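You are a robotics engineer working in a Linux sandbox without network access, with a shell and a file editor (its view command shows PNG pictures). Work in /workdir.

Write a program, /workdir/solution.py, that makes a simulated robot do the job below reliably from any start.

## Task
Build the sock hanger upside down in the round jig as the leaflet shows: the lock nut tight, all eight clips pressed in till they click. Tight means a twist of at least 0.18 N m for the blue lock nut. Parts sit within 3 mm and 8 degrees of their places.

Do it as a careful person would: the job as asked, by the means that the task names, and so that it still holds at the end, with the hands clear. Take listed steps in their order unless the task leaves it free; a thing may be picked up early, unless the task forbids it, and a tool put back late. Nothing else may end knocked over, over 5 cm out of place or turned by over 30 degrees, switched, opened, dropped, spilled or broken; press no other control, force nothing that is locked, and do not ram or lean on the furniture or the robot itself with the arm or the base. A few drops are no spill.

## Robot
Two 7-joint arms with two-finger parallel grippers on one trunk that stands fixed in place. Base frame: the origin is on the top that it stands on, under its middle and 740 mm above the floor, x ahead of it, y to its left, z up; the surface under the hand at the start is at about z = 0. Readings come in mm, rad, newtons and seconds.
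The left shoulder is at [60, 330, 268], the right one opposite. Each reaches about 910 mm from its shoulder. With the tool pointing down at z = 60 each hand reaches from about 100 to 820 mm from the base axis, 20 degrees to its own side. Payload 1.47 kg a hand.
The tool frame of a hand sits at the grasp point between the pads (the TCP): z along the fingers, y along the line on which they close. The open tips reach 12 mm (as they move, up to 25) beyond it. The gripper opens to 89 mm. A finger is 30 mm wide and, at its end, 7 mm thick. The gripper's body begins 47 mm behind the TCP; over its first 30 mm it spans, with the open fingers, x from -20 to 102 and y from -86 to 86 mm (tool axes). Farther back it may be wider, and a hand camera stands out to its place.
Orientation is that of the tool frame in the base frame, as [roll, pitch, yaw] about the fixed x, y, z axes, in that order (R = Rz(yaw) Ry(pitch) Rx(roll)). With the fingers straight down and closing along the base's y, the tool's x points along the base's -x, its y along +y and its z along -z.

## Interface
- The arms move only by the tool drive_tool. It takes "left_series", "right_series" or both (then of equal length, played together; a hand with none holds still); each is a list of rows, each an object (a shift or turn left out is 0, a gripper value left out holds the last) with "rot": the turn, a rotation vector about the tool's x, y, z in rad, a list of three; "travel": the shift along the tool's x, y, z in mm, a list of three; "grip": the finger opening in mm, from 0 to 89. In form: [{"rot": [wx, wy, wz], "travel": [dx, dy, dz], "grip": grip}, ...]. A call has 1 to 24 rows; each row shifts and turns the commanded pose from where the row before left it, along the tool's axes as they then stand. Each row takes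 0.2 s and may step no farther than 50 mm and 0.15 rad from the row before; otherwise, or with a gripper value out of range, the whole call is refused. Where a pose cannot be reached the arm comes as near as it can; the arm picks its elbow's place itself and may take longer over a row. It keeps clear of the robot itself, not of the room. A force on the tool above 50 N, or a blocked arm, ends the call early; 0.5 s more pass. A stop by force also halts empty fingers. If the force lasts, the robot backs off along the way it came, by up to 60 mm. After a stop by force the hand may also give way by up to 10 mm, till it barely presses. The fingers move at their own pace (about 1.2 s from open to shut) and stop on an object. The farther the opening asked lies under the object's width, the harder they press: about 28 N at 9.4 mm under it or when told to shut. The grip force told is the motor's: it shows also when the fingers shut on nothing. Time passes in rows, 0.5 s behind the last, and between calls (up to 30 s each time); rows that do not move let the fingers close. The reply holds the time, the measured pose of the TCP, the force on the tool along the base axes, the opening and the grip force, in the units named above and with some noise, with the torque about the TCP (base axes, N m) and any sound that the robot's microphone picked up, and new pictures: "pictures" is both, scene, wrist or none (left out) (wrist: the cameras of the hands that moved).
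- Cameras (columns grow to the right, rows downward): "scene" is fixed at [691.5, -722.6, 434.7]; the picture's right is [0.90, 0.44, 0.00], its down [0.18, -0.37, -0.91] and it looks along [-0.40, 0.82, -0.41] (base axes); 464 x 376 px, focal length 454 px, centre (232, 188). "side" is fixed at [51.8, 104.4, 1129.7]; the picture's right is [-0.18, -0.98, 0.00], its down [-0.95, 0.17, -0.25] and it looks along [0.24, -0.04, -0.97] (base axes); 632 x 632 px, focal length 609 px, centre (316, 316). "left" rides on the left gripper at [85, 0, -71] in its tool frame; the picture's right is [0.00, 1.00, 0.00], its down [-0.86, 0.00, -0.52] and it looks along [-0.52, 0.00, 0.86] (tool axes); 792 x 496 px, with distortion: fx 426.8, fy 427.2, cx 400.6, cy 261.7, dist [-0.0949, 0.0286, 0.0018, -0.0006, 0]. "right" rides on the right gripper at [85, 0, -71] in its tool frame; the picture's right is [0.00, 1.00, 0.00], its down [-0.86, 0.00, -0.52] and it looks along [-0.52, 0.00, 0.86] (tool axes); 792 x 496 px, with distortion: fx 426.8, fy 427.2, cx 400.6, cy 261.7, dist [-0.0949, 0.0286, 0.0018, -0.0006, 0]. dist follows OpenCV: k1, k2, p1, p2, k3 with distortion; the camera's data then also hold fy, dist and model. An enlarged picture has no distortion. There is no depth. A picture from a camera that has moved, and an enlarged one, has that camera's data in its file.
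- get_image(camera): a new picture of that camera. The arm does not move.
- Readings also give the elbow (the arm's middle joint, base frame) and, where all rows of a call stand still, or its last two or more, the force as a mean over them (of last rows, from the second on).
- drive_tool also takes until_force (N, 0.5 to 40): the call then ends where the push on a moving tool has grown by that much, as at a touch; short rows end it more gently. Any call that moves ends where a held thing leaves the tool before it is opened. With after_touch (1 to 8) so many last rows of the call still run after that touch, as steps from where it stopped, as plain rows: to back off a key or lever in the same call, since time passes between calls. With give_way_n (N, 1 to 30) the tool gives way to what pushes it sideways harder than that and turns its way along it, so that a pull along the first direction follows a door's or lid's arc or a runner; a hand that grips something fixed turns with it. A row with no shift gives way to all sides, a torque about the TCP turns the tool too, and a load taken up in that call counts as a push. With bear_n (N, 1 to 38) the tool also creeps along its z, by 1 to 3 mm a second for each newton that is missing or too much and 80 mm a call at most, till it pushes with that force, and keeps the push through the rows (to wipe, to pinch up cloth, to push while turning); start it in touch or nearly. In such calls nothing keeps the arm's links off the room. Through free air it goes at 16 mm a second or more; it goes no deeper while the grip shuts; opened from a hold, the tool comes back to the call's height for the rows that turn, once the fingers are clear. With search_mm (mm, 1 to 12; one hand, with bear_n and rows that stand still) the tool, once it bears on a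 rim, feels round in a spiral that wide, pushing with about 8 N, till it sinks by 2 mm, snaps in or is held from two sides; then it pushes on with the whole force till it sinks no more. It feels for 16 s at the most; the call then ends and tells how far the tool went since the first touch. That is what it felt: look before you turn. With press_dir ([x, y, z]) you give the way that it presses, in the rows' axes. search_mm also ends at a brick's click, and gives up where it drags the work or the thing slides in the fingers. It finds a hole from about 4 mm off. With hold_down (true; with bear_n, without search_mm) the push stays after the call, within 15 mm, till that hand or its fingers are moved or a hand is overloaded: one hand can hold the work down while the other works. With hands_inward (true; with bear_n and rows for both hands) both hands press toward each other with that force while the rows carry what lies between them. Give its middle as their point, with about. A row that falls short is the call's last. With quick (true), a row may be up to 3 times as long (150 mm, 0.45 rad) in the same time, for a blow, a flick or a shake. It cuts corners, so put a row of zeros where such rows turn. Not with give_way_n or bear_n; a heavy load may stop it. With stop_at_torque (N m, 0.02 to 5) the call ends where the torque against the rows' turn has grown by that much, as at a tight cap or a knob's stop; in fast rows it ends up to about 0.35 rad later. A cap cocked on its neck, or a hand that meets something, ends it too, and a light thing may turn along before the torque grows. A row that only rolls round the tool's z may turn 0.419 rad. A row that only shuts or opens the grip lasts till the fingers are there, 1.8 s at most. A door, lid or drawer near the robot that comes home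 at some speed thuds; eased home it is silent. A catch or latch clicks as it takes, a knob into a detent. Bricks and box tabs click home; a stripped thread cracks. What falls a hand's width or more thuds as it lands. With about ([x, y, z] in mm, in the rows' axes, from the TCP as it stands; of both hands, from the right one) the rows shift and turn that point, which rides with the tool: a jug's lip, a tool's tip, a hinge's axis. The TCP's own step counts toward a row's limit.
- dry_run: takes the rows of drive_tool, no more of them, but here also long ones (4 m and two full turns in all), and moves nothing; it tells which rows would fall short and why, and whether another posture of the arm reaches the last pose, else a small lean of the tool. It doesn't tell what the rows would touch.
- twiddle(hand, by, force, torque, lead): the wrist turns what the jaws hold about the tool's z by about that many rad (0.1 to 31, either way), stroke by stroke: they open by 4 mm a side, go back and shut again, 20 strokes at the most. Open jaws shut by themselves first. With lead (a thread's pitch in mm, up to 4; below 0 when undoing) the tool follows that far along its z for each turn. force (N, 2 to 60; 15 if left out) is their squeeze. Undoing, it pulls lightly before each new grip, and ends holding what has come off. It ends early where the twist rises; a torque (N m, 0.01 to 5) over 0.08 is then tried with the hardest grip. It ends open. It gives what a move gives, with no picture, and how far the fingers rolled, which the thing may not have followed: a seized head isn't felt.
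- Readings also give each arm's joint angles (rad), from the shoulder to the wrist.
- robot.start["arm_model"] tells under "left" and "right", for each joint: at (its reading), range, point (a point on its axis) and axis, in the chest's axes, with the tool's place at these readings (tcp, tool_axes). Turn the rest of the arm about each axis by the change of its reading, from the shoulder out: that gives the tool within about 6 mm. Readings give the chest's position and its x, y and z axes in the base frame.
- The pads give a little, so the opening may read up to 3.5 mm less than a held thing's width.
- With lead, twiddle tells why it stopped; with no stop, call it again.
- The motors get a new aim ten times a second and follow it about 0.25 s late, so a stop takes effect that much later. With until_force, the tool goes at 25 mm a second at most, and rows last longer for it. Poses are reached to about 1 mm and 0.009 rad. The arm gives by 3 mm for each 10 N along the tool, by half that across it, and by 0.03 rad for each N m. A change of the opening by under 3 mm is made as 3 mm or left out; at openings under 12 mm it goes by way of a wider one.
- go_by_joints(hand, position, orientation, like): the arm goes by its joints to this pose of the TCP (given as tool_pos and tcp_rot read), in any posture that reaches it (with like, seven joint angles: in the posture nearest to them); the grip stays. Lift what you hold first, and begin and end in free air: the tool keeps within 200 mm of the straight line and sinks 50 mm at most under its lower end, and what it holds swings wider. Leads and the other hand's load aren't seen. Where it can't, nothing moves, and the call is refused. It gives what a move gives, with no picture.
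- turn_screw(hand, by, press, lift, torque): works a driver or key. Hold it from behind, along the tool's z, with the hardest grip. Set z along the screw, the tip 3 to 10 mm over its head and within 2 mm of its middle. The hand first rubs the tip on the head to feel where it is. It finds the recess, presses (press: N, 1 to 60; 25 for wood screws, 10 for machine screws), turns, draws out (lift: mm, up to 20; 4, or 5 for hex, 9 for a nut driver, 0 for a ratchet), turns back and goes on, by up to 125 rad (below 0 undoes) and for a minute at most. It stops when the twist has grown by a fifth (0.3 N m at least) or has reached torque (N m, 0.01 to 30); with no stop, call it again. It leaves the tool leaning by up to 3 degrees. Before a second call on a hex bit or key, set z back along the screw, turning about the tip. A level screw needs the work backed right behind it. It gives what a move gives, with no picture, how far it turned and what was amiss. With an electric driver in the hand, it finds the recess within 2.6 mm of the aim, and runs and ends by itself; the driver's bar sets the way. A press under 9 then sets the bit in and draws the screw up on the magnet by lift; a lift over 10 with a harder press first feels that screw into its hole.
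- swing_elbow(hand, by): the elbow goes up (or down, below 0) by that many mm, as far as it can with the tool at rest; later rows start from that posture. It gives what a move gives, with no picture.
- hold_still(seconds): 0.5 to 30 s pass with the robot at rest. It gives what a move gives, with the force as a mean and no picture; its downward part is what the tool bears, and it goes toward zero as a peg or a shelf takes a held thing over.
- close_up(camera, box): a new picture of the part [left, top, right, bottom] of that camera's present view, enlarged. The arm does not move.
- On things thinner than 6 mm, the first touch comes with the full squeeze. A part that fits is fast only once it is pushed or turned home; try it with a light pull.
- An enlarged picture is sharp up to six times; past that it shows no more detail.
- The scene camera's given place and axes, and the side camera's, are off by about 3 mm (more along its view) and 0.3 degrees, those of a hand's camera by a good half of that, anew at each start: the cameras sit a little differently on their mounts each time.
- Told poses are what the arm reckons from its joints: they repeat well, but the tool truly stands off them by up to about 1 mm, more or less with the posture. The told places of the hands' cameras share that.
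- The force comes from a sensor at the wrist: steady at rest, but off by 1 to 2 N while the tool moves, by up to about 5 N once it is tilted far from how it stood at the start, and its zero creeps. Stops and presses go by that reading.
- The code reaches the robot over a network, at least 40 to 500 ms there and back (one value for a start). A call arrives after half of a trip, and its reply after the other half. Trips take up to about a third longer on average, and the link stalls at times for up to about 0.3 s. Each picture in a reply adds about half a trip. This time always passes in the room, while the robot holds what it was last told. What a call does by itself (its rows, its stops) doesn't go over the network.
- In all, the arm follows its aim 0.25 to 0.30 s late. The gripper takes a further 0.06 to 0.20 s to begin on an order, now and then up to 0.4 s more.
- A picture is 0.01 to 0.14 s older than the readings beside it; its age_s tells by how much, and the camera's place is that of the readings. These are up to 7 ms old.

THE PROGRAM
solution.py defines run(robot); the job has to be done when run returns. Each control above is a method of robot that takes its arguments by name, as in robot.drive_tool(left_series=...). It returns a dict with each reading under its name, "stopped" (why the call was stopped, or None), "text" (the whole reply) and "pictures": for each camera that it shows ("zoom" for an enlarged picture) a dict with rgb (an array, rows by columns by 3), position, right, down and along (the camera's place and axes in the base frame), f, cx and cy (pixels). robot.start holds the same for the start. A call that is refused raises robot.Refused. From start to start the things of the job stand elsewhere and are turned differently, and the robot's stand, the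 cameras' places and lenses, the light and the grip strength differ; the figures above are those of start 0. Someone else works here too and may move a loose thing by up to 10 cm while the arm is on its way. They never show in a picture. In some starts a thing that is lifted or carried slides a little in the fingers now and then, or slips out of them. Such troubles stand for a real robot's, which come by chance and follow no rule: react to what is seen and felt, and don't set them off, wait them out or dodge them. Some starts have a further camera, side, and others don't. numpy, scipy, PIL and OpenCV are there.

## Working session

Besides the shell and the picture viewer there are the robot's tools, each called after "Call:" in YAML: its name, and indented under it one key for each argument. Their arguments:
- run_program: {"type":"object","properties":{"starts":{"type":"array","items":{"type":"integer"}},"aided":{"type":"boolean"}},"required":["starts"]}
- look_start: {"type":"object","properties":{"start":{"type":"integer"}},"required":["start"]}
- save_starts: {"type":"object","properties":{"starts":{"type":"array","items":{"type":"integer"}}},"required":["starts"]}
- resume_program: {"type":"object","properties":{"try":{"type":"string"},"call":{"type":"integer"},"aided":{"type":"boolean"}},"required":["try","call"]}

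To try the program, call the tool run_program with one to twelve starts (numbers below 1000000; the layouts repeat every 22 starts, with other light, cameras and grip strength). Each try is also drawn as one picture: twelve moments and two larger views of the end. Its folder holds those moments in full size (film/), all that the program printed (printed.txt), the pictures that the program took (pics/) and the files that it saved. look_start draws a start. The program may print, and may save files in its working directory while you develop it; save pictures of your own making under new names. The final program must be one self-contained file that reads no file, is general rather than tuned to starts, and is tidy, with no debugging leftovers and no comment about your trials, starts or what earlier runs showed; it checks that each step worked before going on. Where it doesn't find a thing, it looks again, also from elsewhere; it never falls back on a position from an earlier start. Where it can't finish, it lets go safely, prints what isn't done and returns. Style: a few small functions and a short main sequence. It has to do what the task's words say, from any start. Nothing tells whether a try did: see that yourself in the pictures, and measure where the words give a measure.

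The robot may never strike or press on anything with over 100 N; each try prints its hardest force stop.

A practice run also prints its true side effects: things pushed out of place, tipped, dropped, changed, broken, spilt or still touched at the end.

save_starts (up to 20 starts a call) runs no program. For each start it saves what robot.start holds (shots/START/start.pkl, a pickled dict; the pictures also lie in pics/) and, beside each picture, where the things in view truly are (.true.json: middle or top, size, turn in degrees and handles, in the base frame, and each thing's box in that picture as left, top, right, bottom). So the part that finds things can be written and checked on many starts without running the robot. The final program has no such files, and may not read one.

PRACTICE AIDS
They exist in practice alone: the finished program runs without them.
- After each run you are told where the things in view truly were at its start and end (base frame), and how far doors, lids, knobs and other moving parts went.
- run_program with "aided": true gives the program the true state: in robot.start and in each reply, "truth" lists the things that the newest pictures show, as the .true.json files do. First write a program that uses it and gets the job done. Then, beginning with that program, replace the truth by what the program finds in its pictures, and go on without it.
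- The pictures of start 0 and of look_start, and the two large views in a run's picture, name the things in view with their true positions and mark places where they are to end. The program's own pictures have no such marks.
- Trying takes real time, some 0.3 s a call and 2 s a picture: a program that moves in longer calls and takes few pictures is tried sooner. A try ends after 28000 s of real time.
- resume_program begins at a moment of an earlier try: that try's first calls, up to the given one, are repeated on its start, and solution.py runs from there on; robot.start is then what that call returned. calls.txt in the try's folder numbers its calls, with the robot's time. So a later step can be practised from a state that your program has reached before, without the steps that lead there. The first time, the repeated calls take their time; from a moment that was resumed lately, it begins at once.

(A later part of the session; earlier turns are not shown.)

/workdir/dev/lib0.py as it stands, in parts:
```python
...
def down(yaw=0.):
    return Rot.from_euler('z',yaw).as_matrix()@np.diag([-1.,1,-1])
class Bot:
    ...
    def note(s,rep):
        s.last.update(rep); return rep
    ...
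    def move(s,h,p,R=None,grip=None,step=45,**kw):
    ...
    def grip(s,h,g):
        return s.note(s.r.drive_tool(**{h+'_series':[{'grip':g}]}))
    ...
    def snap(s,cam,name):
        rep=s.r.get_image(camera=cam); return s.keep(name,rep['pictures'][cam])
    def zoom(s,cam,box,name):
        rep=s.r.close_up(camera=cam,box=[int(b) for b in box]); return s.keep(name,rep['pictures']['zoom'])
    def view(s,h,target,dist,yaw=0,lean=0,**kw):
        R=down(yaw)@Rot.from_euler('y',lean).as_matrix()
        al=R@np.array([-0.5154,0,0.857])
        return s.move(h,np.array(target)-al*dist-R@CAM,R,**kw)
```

View /tmp/a.png

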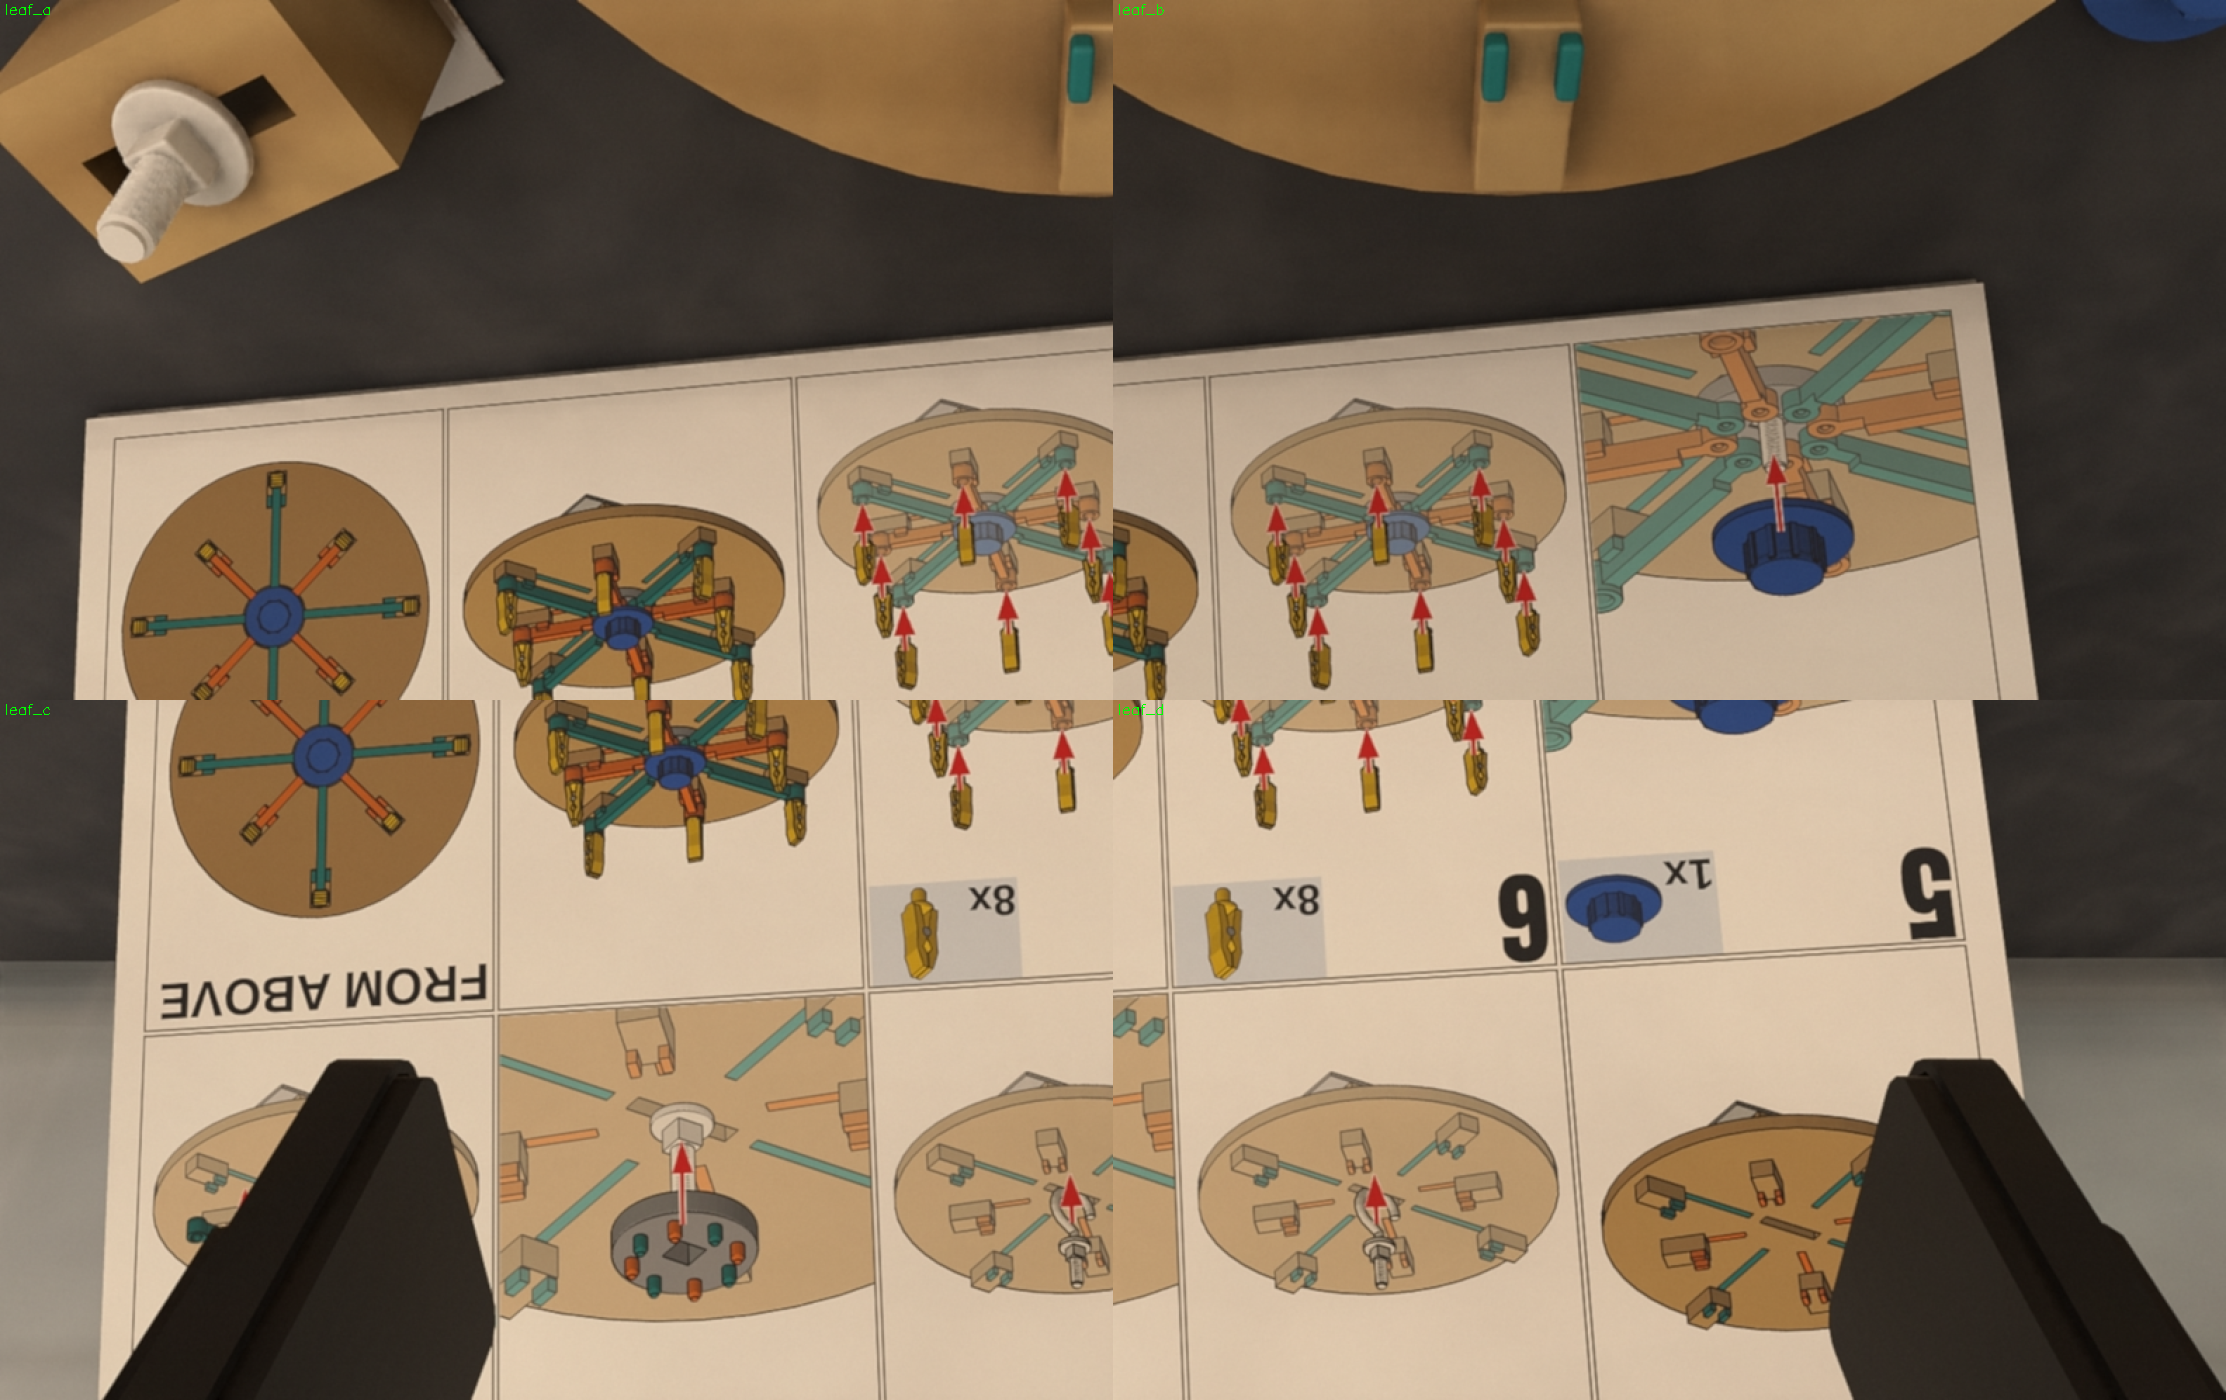

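View /tmp/b.png

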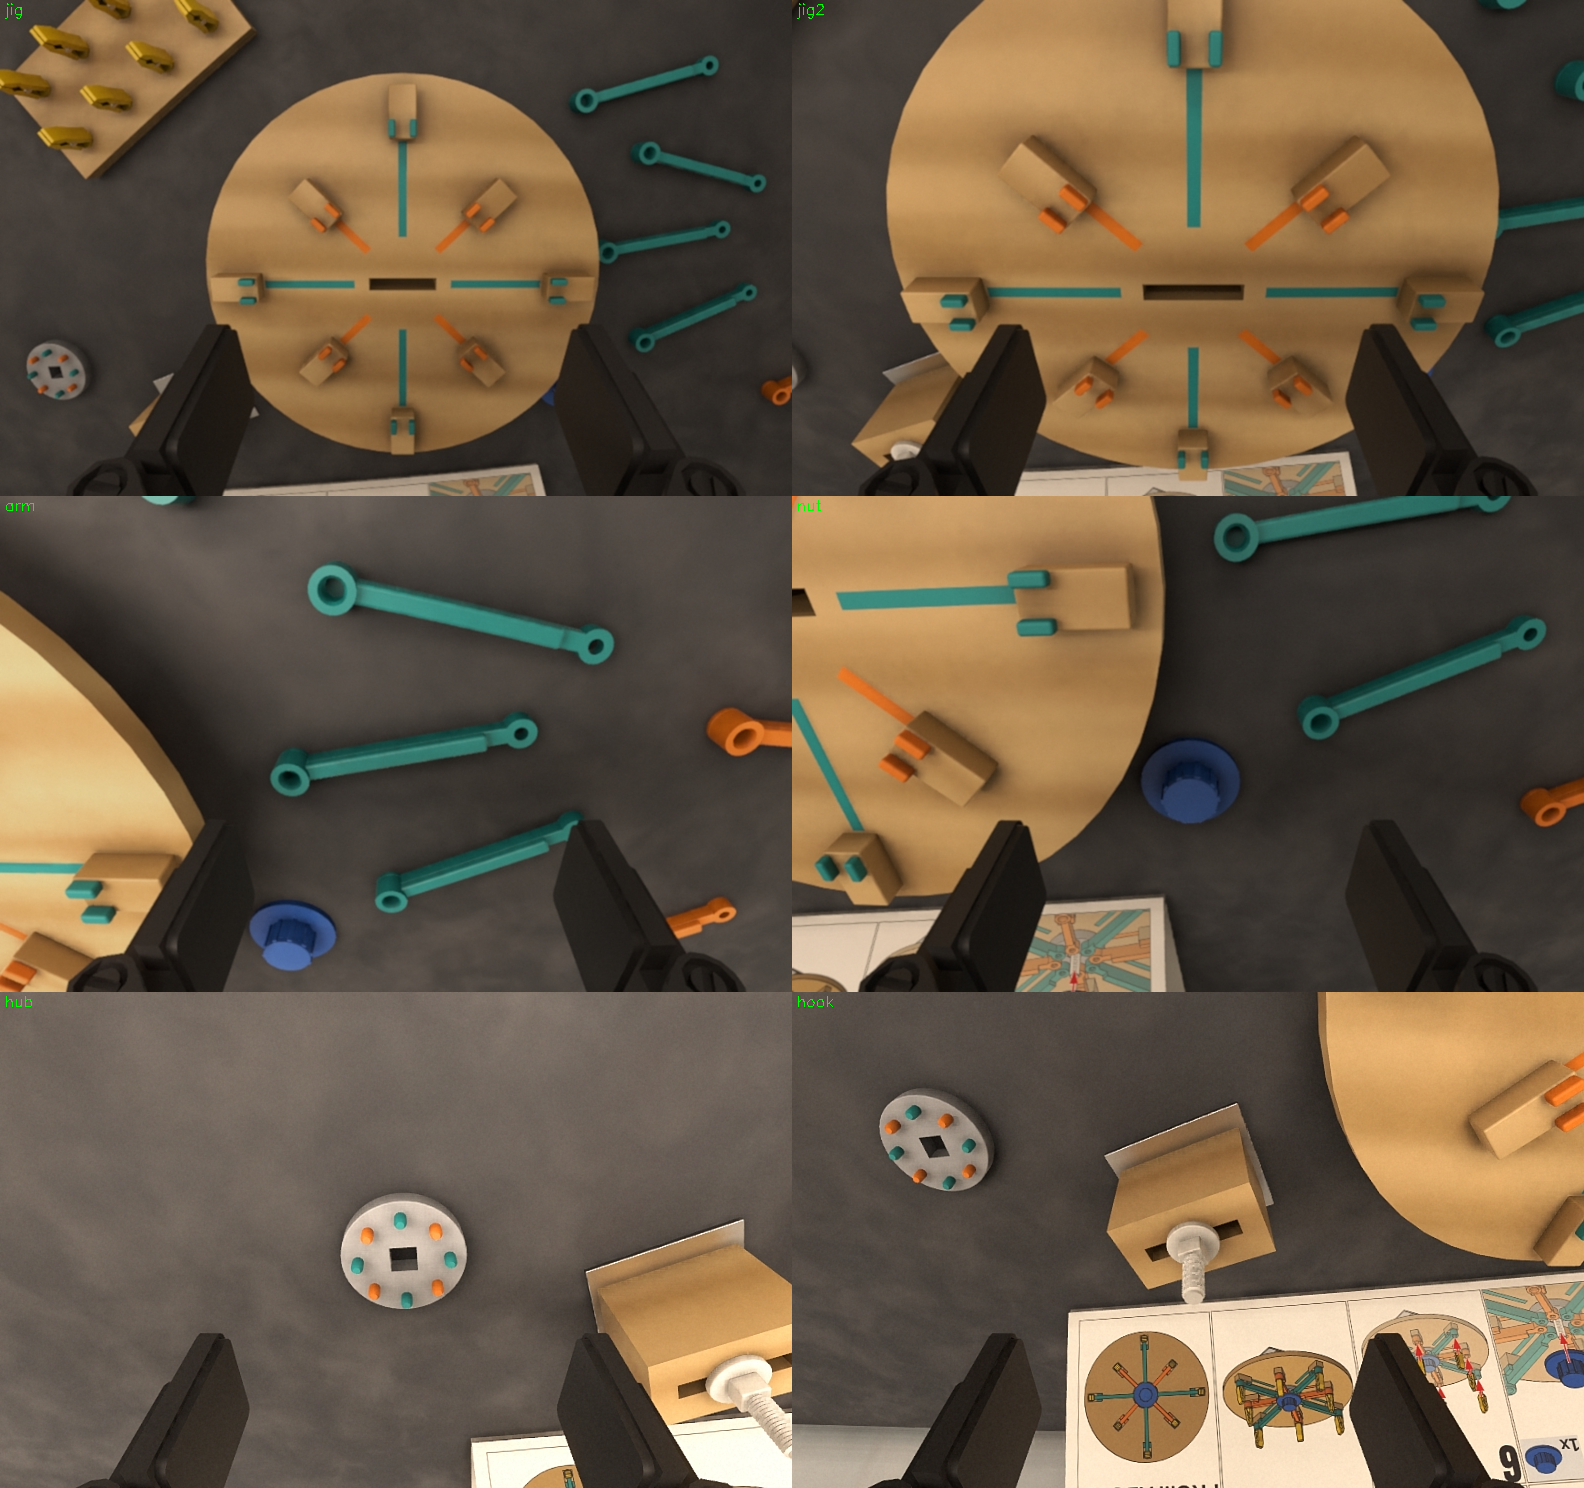

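View /tmp/c.png

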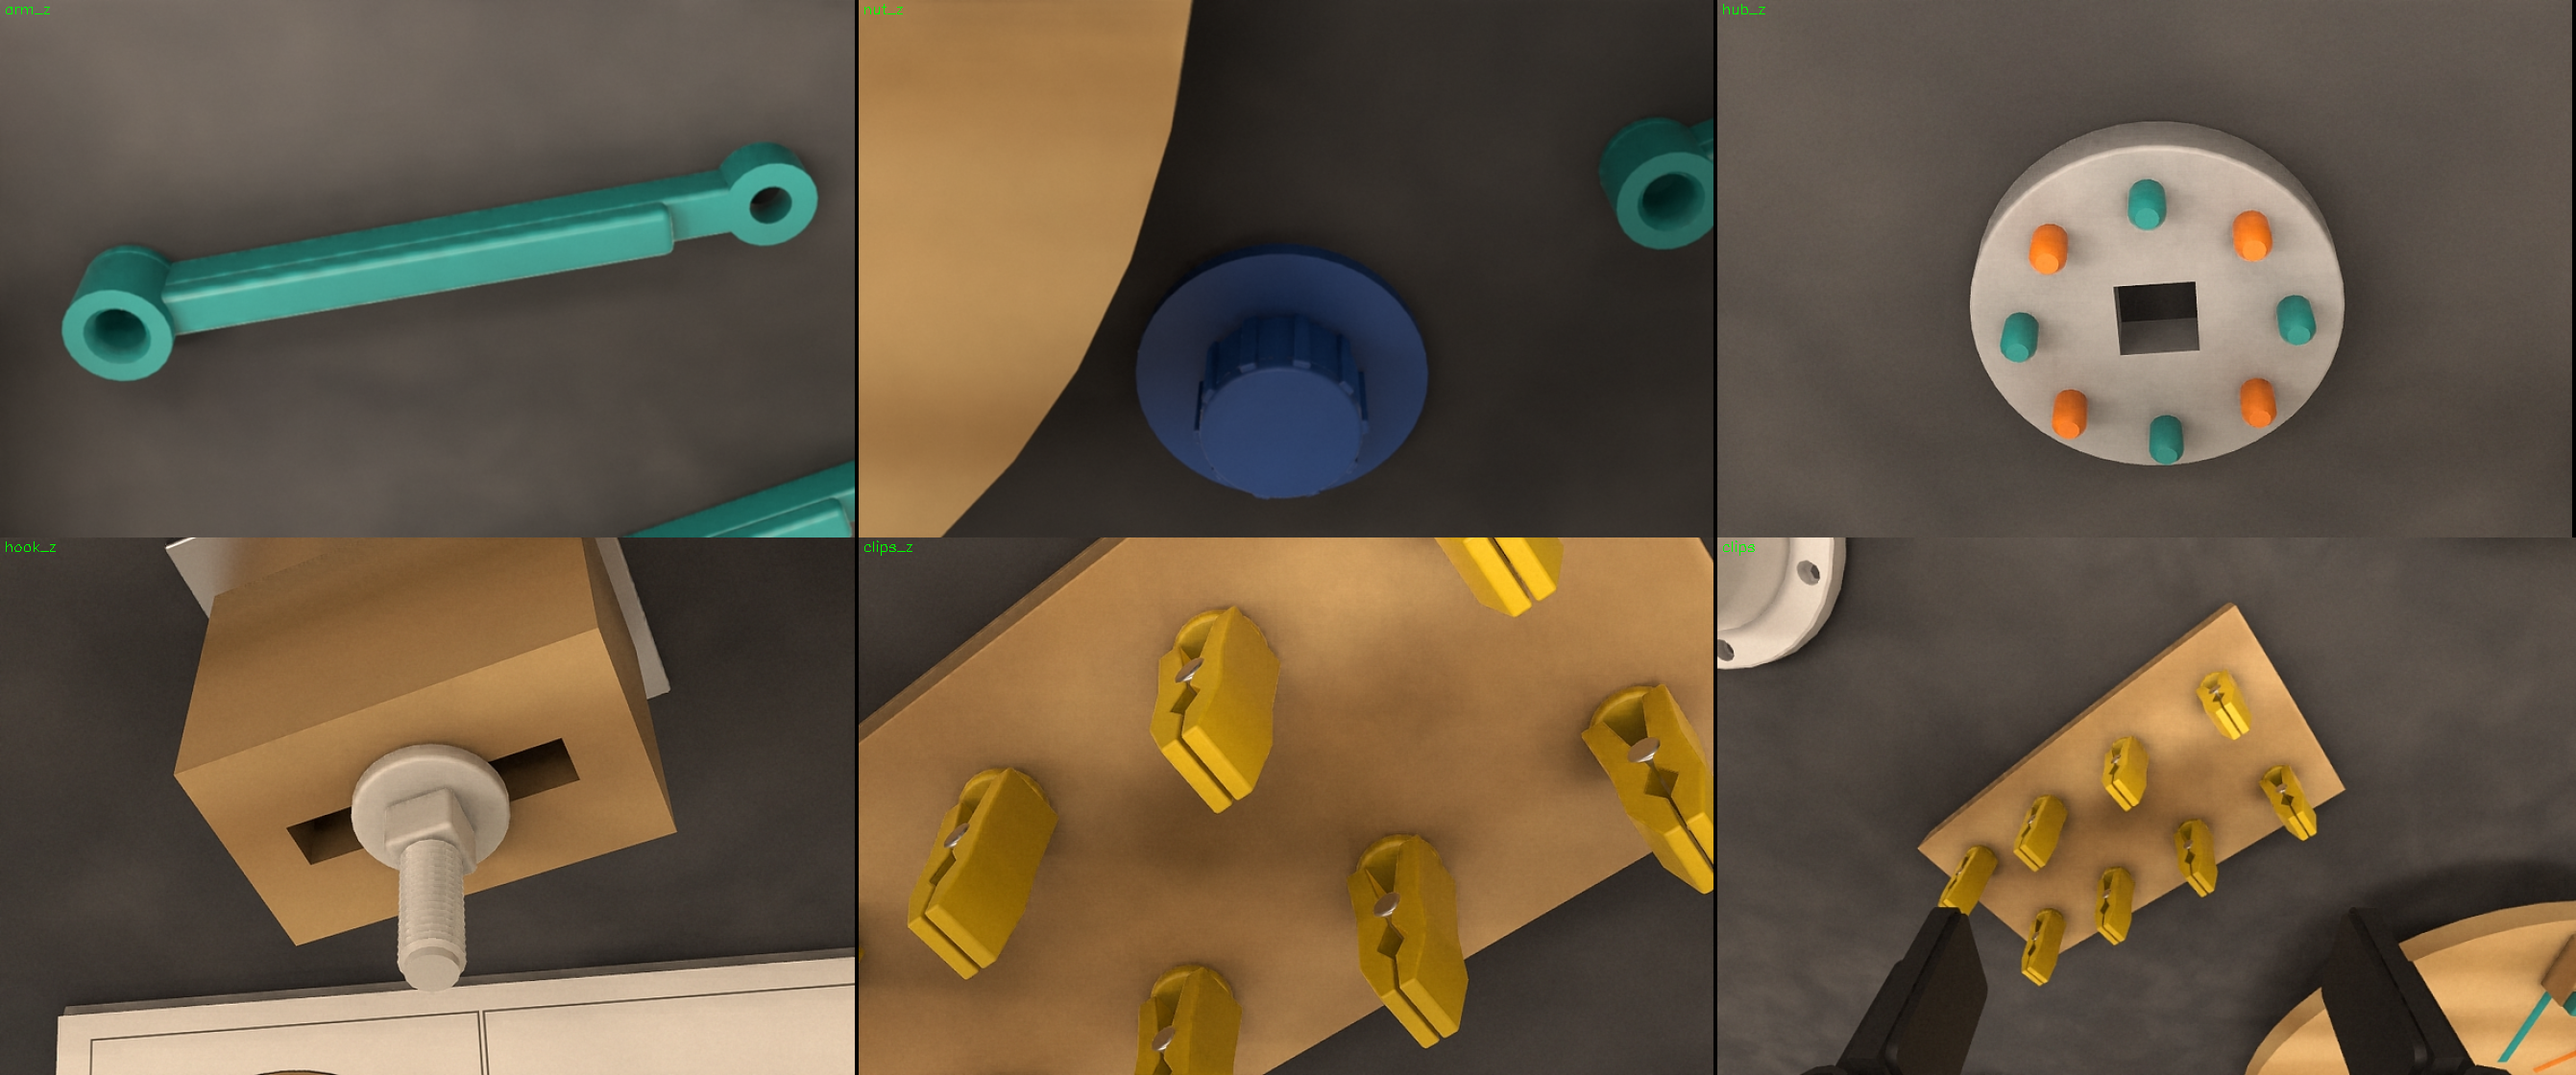

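```bash
cd /workdir; cat > dev/e2.py <<'E'
def run(robot):
    b=Bot(robot)
    h='right'
    def show(t):
        l=b.last; print(t,l['time_s'],l[h+'_tool_pos'],l[h+'_tcp_rot'],l[h+'_ft_force'],l[h+'_gripper_width'],l[h+'_grasp_force'],l['stopped'])
    def d(rows,**k):
        return b.note(robot.drive_tool(**{h+'_series':rows},**k))
    b.move(h,[350,-400,200],down(0)); show('a')
    for i in range(3): d([{}]); show('still')
    b.note(robot.hold_still(seconds=2)); show('hold')
    for i in range(4): d([{'travel':[0.3,0,0]}]); show('x+.3')
    for i in range(4): d([{'travel':[-0.3,0,0]}]); show('x-.3')
    for i in range(3): d([{'travel':[0,1,0]}]); show('y+1')
    for i in range(3): d([{'travel':[0,-1,0]}]); show('y-1')
    for i in range(2):
        d([{'travel':[0,0,30]}]); show('z+30'); d([{'travel':[0,0,-30]}]); show('z-30')
    for g in [89,60,30,15,8,0]:
        b.move(h,[350,-400,35],down(0),grip=g); b.grip(h,g); show('pre')
        r=d([{'travel':[0,0,2]}]*15,until_force=3); show('touch %d'%g)
        if g==89: print(r['text']); print([k for k in r])
        b.note(robot.hold_still(seconds=0.5)); show('  held')
    b.move(h,[350,-400,200],down(0))
    for g in [0,8,15,30,60,89]:
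        b.grip(h,g); show('g'); b.snap(h,'fing%d'%g)
    r=robot.dry_run(right_series=[{'rot':[0,0,-0.4]}]*4); print(r)
    r=robot.dry_run(right_series=[{'rot':[0,0,0.4]}]*16); print(r['text'])
    b.move(h,[300,-350,250],down(0))
    J=[345,50,55]
    for i,(yaw,lean,dist) in enumerate([(0,0,220),(1.5,0,220),(3.1,0,220),(4.5,0,220),(4.5,0.4,260),(1.5,0.4,260)]):
        if i and abs(yaw-last)>2: b.view('left',J,dist,(yaw+last)/2,lean)
        b.view('left',J,dist,yaw,lean); last=yaw
        b.snap('left','jl%d'%i)
        if lean==0:
            b.zoom('left',[200,140,600,380],'jlz%d'%i)
    b.view('left',J,260,0,0)
    b.move('left',[300,350,250],down(0))
    for i,(yaw,lean,dist) in enumerate([(0,0,220),(-1.5,0,220),(-3.1,0,220),(-4.5,0,220),(-4.5,0.4,260),(-1.5,0.4,260)]):
        if i and abs(yaw-last)>2: b.view('right',J,dist,(yaw+last)/2,lean)
        b.view('right',J,dist,yaw,lean); last=yaw
        b.snap('right','jr%d'%i)
        if lean==0:
            b.zoom('right',[200,140,600,380],'jrz%d'%i)
E
cat dev/lib0.py dev/e2.py > solution.py
```

```text
(no output)
```

Call:
run_program:
  starts: [0]

```text
start 0: the program ran to its end; ended at 106 s after 99 calls; force stops 0; side effects: none; picture: runs/003_start0/film.png
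truly, at the start (base frame, mm): white hanger hook middle [496.0, -138.0, 50.0], turned -67.0 degrees; grey pinned hub middle [468.0, -280.0, 9.0], turned -86.0 degrees; long teal arm middle [215.0, 243.0, 8.0], turned -73.0 degrees; short orange arm middle [116.0, 433.0, 8.0], turned -85.0 degrees; long teal arm middle [281.0, 300.0, 8.0], turned -102.0 degrees; short orange arm middle [253.0, 479.0, 8.0], turned -52.0 degrees; long teal arm middle [342.0, 274.0, 8.0], turned -79.0 degrees; short orange arm middle [333.0, 463.0, 8.0], turned -95.0 degrees; long teal arm middle [412.0, 315.0, 8.0], turned -66.0 degrees; short orange arm middle [477.0, 446.0, 8.0], turned -64.0 degrees; yellow swivel clip middle [133.0, -125.0, 31.0], turned -53.0 degrees; yellow swivel clip middle [161.0, -161.0, 31.0], turned -53.0 degrees; yellow swivel clip middle [188.0, -198.0, 31.0], turned -53.0 degrees; yellow swivel clip middle [216.0, -235.0, 31.0], turned -53.0 degrees; yellow swivel clip middle [174.0, -95.0, 31.0], turned -53.0 degrees; yellow swivel clip middle [201.0, -132.0, 31.0], turned -53.0 degrees
truly, at the end (base frame, mm): white hanger hook middle [496.0, -138.0, 50.0], turned -67.0 degrees; grey pinned hub middle [468.0, -280.0, 9.0], turned -86.0 degrees; long teal arm middle [215.0, 243.0, 8.0], turned -73.0 degrees; short orange arm middle [116.0, 433.0, 8.0], turned -85.0 degrees; long teal arm middle [281.0, 300.0, 8.0], turned -102.0 degrees; short orange arm middle [253.0, 479.0, 8.0], turned -52.0 degrees; long teal arm middle [342.0, 274.0, 8.0], turned -79.0 degrees; short orange arm middle [333.0, 463.0, 8.0], turned -95.0 degrees; long teal arm middle [412.0, 315.0, 8.0], turned -66.0 degrees; short orange arm middle [477.0, 446.0, 8.0], turned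 -64.0 degrees; yellow swivel clip middle [133.0, -125.0, 31.0], turned -53.0 degrees; yellow swivel clip middle [161.0, -161.0, 31.0], turned -53.0 degrees; yellow swivel clip middle [188.0, -198.0, 31.0], turned -53.0 degrees; yellow swivel clip middle [216.0, -235.0, 31.0], turned -53.0 degrees; yellow swivel clip middle [174.0, -95.0, 31.0], turned -53.0 degrees; yellow swivel clip middle [201.0, -132.0, 31.0], turned -53.0 degrees
 short: row 3, 4 (row 3: joint 2, 7 at its end (1 is at the shoulder); short by 1.0 mm and 0.279 rad; another posture of the arm reaches the last pose)', 'right hand would fall short': 'row 3, 4 (row 3: joint 2, 7 at its end (1 is at the shoulder); short by 1.0 mm and 0.279 rad; another posture of the arm reaches the last pose)', 'pictures': {}}
every row is in reach
right to [ 300 -350  250] err [ 1.1 -0.2 -0.3] [-0.004 -0.004 -0.002] J [0.81, -1.091, -0.606, 2.618, -0.534, 1.536, -2.62]
left to [316.6  50.  172.5] err [-0.2  0.2  0.7] [0.004 0.002 0.002] J [1.009, -0.232, -0.173, 2.449, -0.051, 0.927, -2.271]
left to [343.   21.7 172.5] err [-0.1  0.  -0.7] [-0.002 -0.001 -0.006] J [0.864, -0.101, -0.035, 2.325, -0.005, 0.915, -0.817]
left to [373.4  48.8 172.5] err [ 0.4 -0.   0.8] [ 0.    -0.     0.007] J [0.716, -0.091, 0.016, 2.309, 0.002, 0.925, 0.693]
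left to [351.   77.8 172.5] err [-0.4  0.   0.2] [ 0.001 -0.006 -0.002] J [0.661, -0.215, 0.054, 2.438, 0.01, 0.915, 2.063]
left to [342.1  36.3 213.9] err [1.  0.3 0.5] [-0.002  0.009 -0.   ] J [0.724, 0.021, 0.237, 2.049, -0.291, 1.365, 2.423]
left to [331.2  52.  213.9] err [-0.7 -0.1 -1.2] [ 0.    -0.01  -0.003] J [0.89, -0.456, 0.023, 2.628, -0.422, 0.712, 1.052]
left to [346.   64.  213.9] err [ 0.6 -0.4 -0.1] [-0.005  0.005 -0.001] J [1.525, -0.618, -0.883, 2.559, -0.192, 0.77, -0.833]
left to [296.   50.  206.8] err [-0.5 -0.1  0.5] [0.002 0.    0.002] J [1.946, -0.59, -0.949, 2.405, -0.517, 1.162, -1.833]
left to [300 350 250] err [-0.4  1.2  0.8] [-0.004 -0.002  0.005] J [1.22, -1.401, -0.737, 2.569, -0.754, 1.824, -2.304]
right to [316.6  50.  172.5] err [ 0.1  0.5 -0.1] [-0.004  0.003 -0.002] J [1.326, 0.035, -0.351, 2.169, 0.016, 0.946, -2.175]
right to [343.   78.3 172.5] err [ 0.9 -0.6  0.1] [ 0.    -0.002  0.   ] J [1.403, 0.162, -0.459, 2.028, 0.086, 0.969, -0.742]
right to [373.4  51.2 172.5] err [ 0.  0. -0.] [ 0.004  0.    -0.002] J [1.487, 0.166, -0.632, 2.042, 0.122, 0.965, 0.752]
right to [351.   22.2 172.5] err [-0.2  0.1  0.1] [ 0.002 -0.001  0.004] J [1.532, 0.026, -0.656, 2.183, 0.023, 0.934, 2.218]
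right to [342.1  63.7 213.9] err [-0.4 -0.1 -0.4] [-0.005  0.001 -0.003] J [1.658, 0.377, -0.691, 1.688, -0.052, 1.447, 2.342]
right to [331.2  48.  213.9] err [-0.1  0.3 -0.1] [-0.001  0.004 -0.002] J [1.763, -0.187, -0.675, 2.318, -0.611, 0.82, 1.332]
right to [346.   36.  213.9] err [ 0.5 -0.3 -0.2] [ 0.003 -0.005  0.002] J [2.175, -0.649, -1.274, 2.356, -0.522, 0.74, -0.431]
```

```bash
cd /workdir; cat $(ls -d runs/* | tail -1)/printed.txt | cut -c1-700
```

```text
right to [ 350 -400  200] err [-0.3 -0.7  0.3] [-0.  0. -0.] J [0.857, -0.986, -0.897, 2.587, -0.726, 1.374, -2.719]
a 2.2 [349.7, -400.7, 200.3] [3.142, 0.0, -3.142] [-0.4, -0.2, 0.4] 88.8 0.1 None
still 3.0 [350.0, -400.3, 200.5] [-3.14, 0.0, -3.142] [-0.2, -0.4, 0.4] 88.8 0.1 None
still 3.8 [350.0, -400.2, 200.5] [-3.14, 0.0, -3.142] [-0.3, -0.3, 0.3] 88.8 0.0 None
still 4.6 [350.0, -400.2, 200.5] [-3.14, 0.0, -3.142] [-0.3, -0.3, 0.3] 88.8 0.1 None
hold 7.1 [350.0, -400.2, 200.5] [-3.14, 0.0, -3.142] [-0.3, -0.3, 0.4] 88.8 0.1 None
x+.3 7.9 [350.0, -400.2, 200.5] [-3.14, 0.0, -3.142] [-0.2, -0.3, 0.4] 88.8 0.0 None
x+.3 8.7 [350.0, -400.2, 200.5] [-3.14, 0.0, -3.142] [-0.4, -0.2, 0.4] 88.8 0.1 None
x+.3 9.5 [348.9, -400.6, 200.4] [-3.14, 0.0, -3.142] [-0.2, -0.2, 0.2] 88.8 0.0 None
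x+.3 10.3 [348.9, -400.7, 200.4] [-3.14, 0.0, -3.142] [-0.1, -0.2, 0.3] 88.8 0.0 None
x-.3 11.0 [348.9, -400.7, 200.4] [-3.14, 0.0, -3.142] [-0.3, -0.3, 0.3] 88.8 0.0 None
x-.3 11.8 [348.9, -400.7, 200.4] [-3.14, 0.0, -3.142] [-0.1, -0.3, 0.2] 88.8 0.1 None
x-.3 12.6 [350.0, -400.3, 200.1] [-3.14, 0.0, -3.142] [-0.2, -0.1, 0.2] 88.8 0.1 None
x-.3 13.4 [349.9, -400.2, 200.1] [-3.14, 0.0, -3.142] [0.0, 0.0, 0.3] 88.8 0.0 None
y+1 14.2 [349.6, -399.2, 200.3] [-3.14, 0.0, -3.14] [0.0, -0.3, 0.5] 88.8 0.0 None
y+1 15.0 [350.4, -398.8, 200.3] [-3.14, 0.0, -3.142] [-0.1, -0.2, 0.5] 88.8 0.1 None
y+1 15.8 [350.0, -397.7, 200.3] [-3.14, 0.0, -3.142] [0.0, -0.1, 0.3] 88.8 0.0 None
y-1 16.6 [350.1, -397.8, 200.3] [-3.14, 0.0, -3.142] [-0.1, -0.1, 0.3] 88.8 0.0 None
y-1 17.3 [349.8, -399.6, 200.1] [3.142, 0.0, -3.142] [-0.1, -0.2, 0.4] 88.8 0.1 None
y-1 18.1 [350.1, -400.3, 200.1] [3.142, 0.0, -3.142] [-0.2, -0.2, 0.3] 88.8 0.1 None
z+30 18.9 [349.5, -399.6, 169.3] [-3.14, -0.004, 3.141] [-0.3, 0.2, -0.1] 88.8 0.0 None
z-30 19.7 [350.3, -400.2, 200.6] [-3.142, 0.002, 3.141] [-0.1, -0.3, 0.3] 88.8 0.1 None
z+30 20.5 [349.8, -400.6, 169.8] [-3.14, -0.002, -3.141] [-0.2, -0.2, 0.1] 88.8 0.0 None
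z-30 21.4 [350.0, -400.5, 200.2] [3.141, 0.0, -3.141] [-0.2, -0.2, -0.1] 88.8 0.0 None
right to [ 350 -400   35] err [-0.2  0.1  0.1] [-0.002  0.004  0.001] J [1.082, -0.747, -1.506, 2.759, -1.134, 0.848, -2.581]
pre 23.6 [350.0, -399.8, 34.8] [3.141, 0.0, -3.14] [-0.1, -0.3, 0.2] 88.8 0.2 None
touch 89 26.8 [349.7, -399.8, 12.0] [3.141, 0.0, -3.141] [0.1, -0.4, 0.7] 88.8 0.2 stopped in row 13 (right hand): the force on the tool changed by as much as was asked; the commanded pose now lies on the row's line, as far along as the tool got
time_s: 26.8
left_tool_pos: [343.7, 187.3, 376.7]
left_tcp_rot: [-3.142, -0.002, -3.14]
left_ft_force: [-0.1, -0.1, 0.0]
left_torque: [0.02, -0.01, 0.0]
left_gripper_width: 88.8
left_grasp_force: 0.0
left_joint angles: [0.904, -0.559, -0.302, 2.096, -0.159, 1.583, -2.496]
left_elbow: [3.0, 428.0, 543.1]
right_tool_pos: [349.7, -399.8, 12.0]
right_tcp_rot: [3.141, 0.0, -3.141]
right_ft_force: [0.1, -0.4, 0.7]
right_torque: [0.06, 0.0, 0.02]
right_gripper_width: 88.8
right_grasp_force: 0.2
right_joint angles: [1.182, -0.716, -1.649, 2.752, -1.222, 0.771, -2.534]
right_elbow: [34.1, -531.1, 486.0]
right joints allow a turn about the tool's z of: [6.283, -0.524]
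chest position: [-0.0, -0.1, 268.1]
chest axes: [[1.0, 0.0, 0.0], [0.0, 1.0, 0.0], [0.0, 0.0, 1.0]]
stopped in row 13 (right hand): the force on the tool changed by as much as was asked; the commanded pose now lies on the row's line, as far along as the tool got
['stopped', 'text', 'time_s', 'left_tool_pos', 'left_tcp_rot', 'left_ft_force', 'left_torque', 'left_gripper_width', 'left_grasp_force', 'left_joint angles', 'left_elbow', 'right_tool_pos', 'right_tcp_rot', 'right_ft_force', 'right_torque', 'right_gripper_width', 'right_grasp_force', 'right_joint angles', 'right_elbow', "right joints allow a turn about the tool's z of", 'chest position', 'chest axes', 'stopped in row 13 (right hand)', 'pictures']
  held 27.9 [349.6, -399.7, 12.0] [3.141, 0.0, -3.141] [0.0, -0.6, 0.6] 88.8 0.2 None
right to [ 350 -400   35] err [ 0.2 -0.4  0.6] [0.001 0.    0.001] J [1.075, -0.74, -1.503, 2.761, -1.129, 0.838, -2.588]
pre 30.0 [350.1, -400.5, 35.5] [3.141, 0.0, -3.141] [-0.3, -0.3, 0.0] 59.9 0.0 None
touch 60 32.4 [350.4, -400.2, 21.0] [3.141, 0.0, -3.141] [-0.5, -0.4, 1.0] 59.9 0.5 stopped in row 9 (right hand): the force on the tool changed by as much as was asked; the commanded pose now lies on the row's line, as far along as the tool got
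  held 33.4 [350.4, -400.1, 21.0] [3.141, 0.0, -3.141] [-0.4, -0.3, 0.7] 59.9 0.0 None
right to [ 350 -400   35] err [-0.1 -0.1 -0.2] [0.001 0.    0.001] J [1.077, -0.733, -1.504, 2.763, -1.129, 0.833, -2.588]
pre 35.5 [349.9, -400.1, 34.8] [3.141, 0.0, -3.141] [-0.3, -0.3, 0.3] 30.0 0.1 None
touch 30 37.5 [349.9, -400.3, 24.8] [3.141, 0.0, -3.141] [0.1, -0.3, 0.9] 30.0 0.0 stopped in row 7 (right hand): the force on the tool changed by as much as was asked; the commanded pose now lies on the row's line, as far along as the tool got
  held 38.6 [349.8, -400.2, 24.8] [3.141, 0.0, -3.141] [0.0, -0.2, 0.8] 30.0 0.0 None
right to [ 350 -400   35] err [-0.1 -0.4  0. ] [0.001 0.002 0.001] J [1.077, -0.73, -1.503, 2.763, -1.126, 0.829, -2.59]
pre 40.7 [349.9, -400.4, 35.0] [-3.14, -0.002, -3.141] [0.1, -0.3, 0.0] 15.2 0.0 None
touch 15 42.6 [350.0, -400.2, 25.1] [3.141, -0.002, -3.141] [-0.2, -0.5, 0.3] 15.2 0.1 stopped in row 7 (right hand): the force on the tool changed by as much as was asked; the commanded pose now lies on the row's line, as far along as the tool got
  held 43.7 [350.0, -400.2, 25.1] [-3.14, -0.002, -3.141] [-0.2, -0.5, 0.6] 15.2 0.1 None
right to [ 350 -400   35] err [-0.4  0.   0.1] [0.001 0.002 0.001] J [1.073, -0.726, -1.501, 2.765, -1.122, 0.827, -2.592]
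pre 45.8 [349.6, -400.1, 35.1] [-3.14, -0.002, -3.141] [-0.5, -0.1, 0.4] 8.9 0.1 None
touch 8 47.8 [350.4, -399.3, 24.9] [3.141, 0.0, -3.141] [-0.2, -0.5, 0.6] 8.9 0.1 stopped in row 7 (right hand): the force on the tool changed by as much as was asked; the commanded pose now lies on the row's line, as far along as the tool got
  held 48.8 [350.4, -399.3, 24.9] [3.141, 0.0, -3.141] [-0.1, -0.2, 0.6] 8.9 0.0 None
right to [ 350 -400   35] err [-0.3 -0.3  0.3] [-0.002  0.002  0.001] J [1.073, -0.723, -1.501, 2.763, -1.121, 0.826, -2.594]
pre 50.9 [349.7, -400.4, 35.2] [-3.14, -0.002, -3.141] [-0.2, -0.1, 0.2] 0.0 22.5 None
touch 0 53.0 [350.0, -400.3, 24.3] [-3.14, -0.002, -3.141] [0.0, -0.6, 0.9] 0.0 22.4 stopped in row 7 (right hand): the force on the tool changed by as much as was asked; the commanded pose now lies on the row's line, as far along as the tool got
  held 54.0 [349.9, -400.2, 24.3] [-3.14, -0.002, -3.141] [-0.1, -0.6, 0.7] 0.0 23.2 None
right to [ 350 -400  200] err [-1.4  0.   0.3] [-0.002 -0.002  0.001] J [0.838, -0.976, -0.883, 2.594, -0.716, 1.363, -2.726]
g 56.2 [348.9, -400.0, 200.2] [-3.14, -0.002, -3.141] [0.0, -0.1, 0.2] 0.0 22.7 None
g 57.5 [348.8, -400.0, 200.1] [3.14, 0.007, -3.141] [0.1, -0.5, 0.2] 8.1 0.0 None
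g 58.8 [348.7, -400.1, 200.1] [3.14, 0.007, -3.141] [0.1, -0.3, 0.3] 14.8 0.0 None
g 59.8 [348.7, -400.1, 200.0] [3.14, 0.007, -3.141] [0.0, -0.4, 0.2] 30.0 0.1 None
g 61.3 [348.7, -400.1, 200.0] [3.14, 0.007, -3.141] [0.0, -0.3, 0.3] 59.9 0.0 None
g 62.6 [348.7, -400.1, 199.9] [3.14, 0.007, -3.141] [-0.1, -0.5, 0.3] 88.8 0.0 None
{'stopped': None, 'text': 'right hand would fall short: row 3, 4 (row 3: joint 2, 7 at its end (1 is at the shoulder); short by 1.0 mm and 0.279 rad; another posture of the arm reaches the last pose)', 'right hand would fall short': 'row 3, 4 (row 3: joint 2, 7 at its end (1 is at the shoulder); short by 1.0 mm and 0.279 rad; another posture of the arm reaches the last pose)', 'pictures': {}}
every row is in reach
right to [ 300 -350  250] err [ 1.1 -0.2 -0.3] [-0.004 -0.004 -0.002] J [0.81, -1.091, -0.606, 2.618, -0.534, 1.536, -2.62]
left to [316.6  50.  172.5] err [-0.2  0.2  0.7] [0.004 0.002 0.002] J [1.009, -0.232, -0.173, 2.449, -0.051, 0.927, -2.271]
left to [343.   21.7 172.5] err [-0.1  0.  -0.7] [-0.002 -0.001 -0.006] J [0.864, -0.101, -0.035, 2.325, -0.005, 0.915, -0.817]
left to [373.4  48.8 172.5] err [ 0.4 -0.   0.8] [ 0.    -0.     0.007] J [0.716, -0.091, 0.016, 2.309, 0.002, 0.925, 0.693]
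left to [351.   77.8 172.5] err [-0.4  0.   0.2] [ 0.001 -0.006 -0.002] J [0.661, -0.215, 0.054, 2.438, 0.01, 0.915, 2.063]
left to [342.1  36.3 213.9] err [1.  0.3 0.5] [-0.002  0.009 -0.   ] J [0.724, 0.021, 0.237, 2.049, -0.291, 1.365, 2.423]
left to [331.2  52.  213.9] err [-0.7 -0.1 -1.2] [ 0.    -0.01  -0.003] J [0.89, -0.456, 0.023, 2.628, -0.422, 0.712, 1.052]
left to [346.   64.  213.9] err [ 0.6 -0.4 -0.1] [-0.005  0.005 -0.001] J [1.525, -0.618, -0.883, 2.559, -0.192, 0.77, -0.833]
left to [296.   50.  206.8] err [-0.5 -0.1  0.5] [0.002 0.    0.002] J [1.946, -0.59, -0.949, 2.405, -0.517, 1.162, -1.833]
left to [300 350 250] err [-0.4  1.2  0.8] [-0.004 -0.002  0.005] J [1.22, -1.401, -0.737, 2.569, -0.754, 1.824, -2.304]
right to [316.6  50.  172.5] err [ 0.1  0.5 -0.1] [-0.004  0.003 -0.002] J [1.326, 0.035, -0.351, 2.169, 0.016, 0.946, -2.175]
right to [343.   78.3 172.5] err [ 0.9 -0.6  0.1] [ 0.    -0.002  0.   ] J [1.403, 0.162, -0.459, 2.028, 0.086, 0.969, -0.742]
right to [373.4  51.2 172.5] err [ 0.  0. -0.] [ 0.004  0.    -0.002] J [1.487, 0.166, -0.632, 2.042, 0.122, 0.965, 0.752]
right to [351.   22.2 172.5] err [-0.2  0.1  0.1] [ 0.002 -0.001  0.004] J [1.532, 0.026, -0.656, 2.183, 0.023, 0.934, 2.218]
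right to [342.1  63.7 213.9] err [-0.4 -0.1 -0.4] [-0.005  0.001 -0.003] J [1.658, 0.377, -0.691, 1.688, -0.052, 1.447, 2.342]
right to [331.2  48.  213.9] err [-0.1  0.3 -0.1] [-0.001  0.004 -0.002] J [1.763, -0.187, -0.675, 2.318, -0.611, 0.82, 1.332]
right to [346.   36.  213.9] err [ 0.5 -0.3 -0.2] [ 0.003 -0.005  0.002] J [2.175, -0.649, -1.274, 2.356, -0.522, 0.74, -0.431]
```

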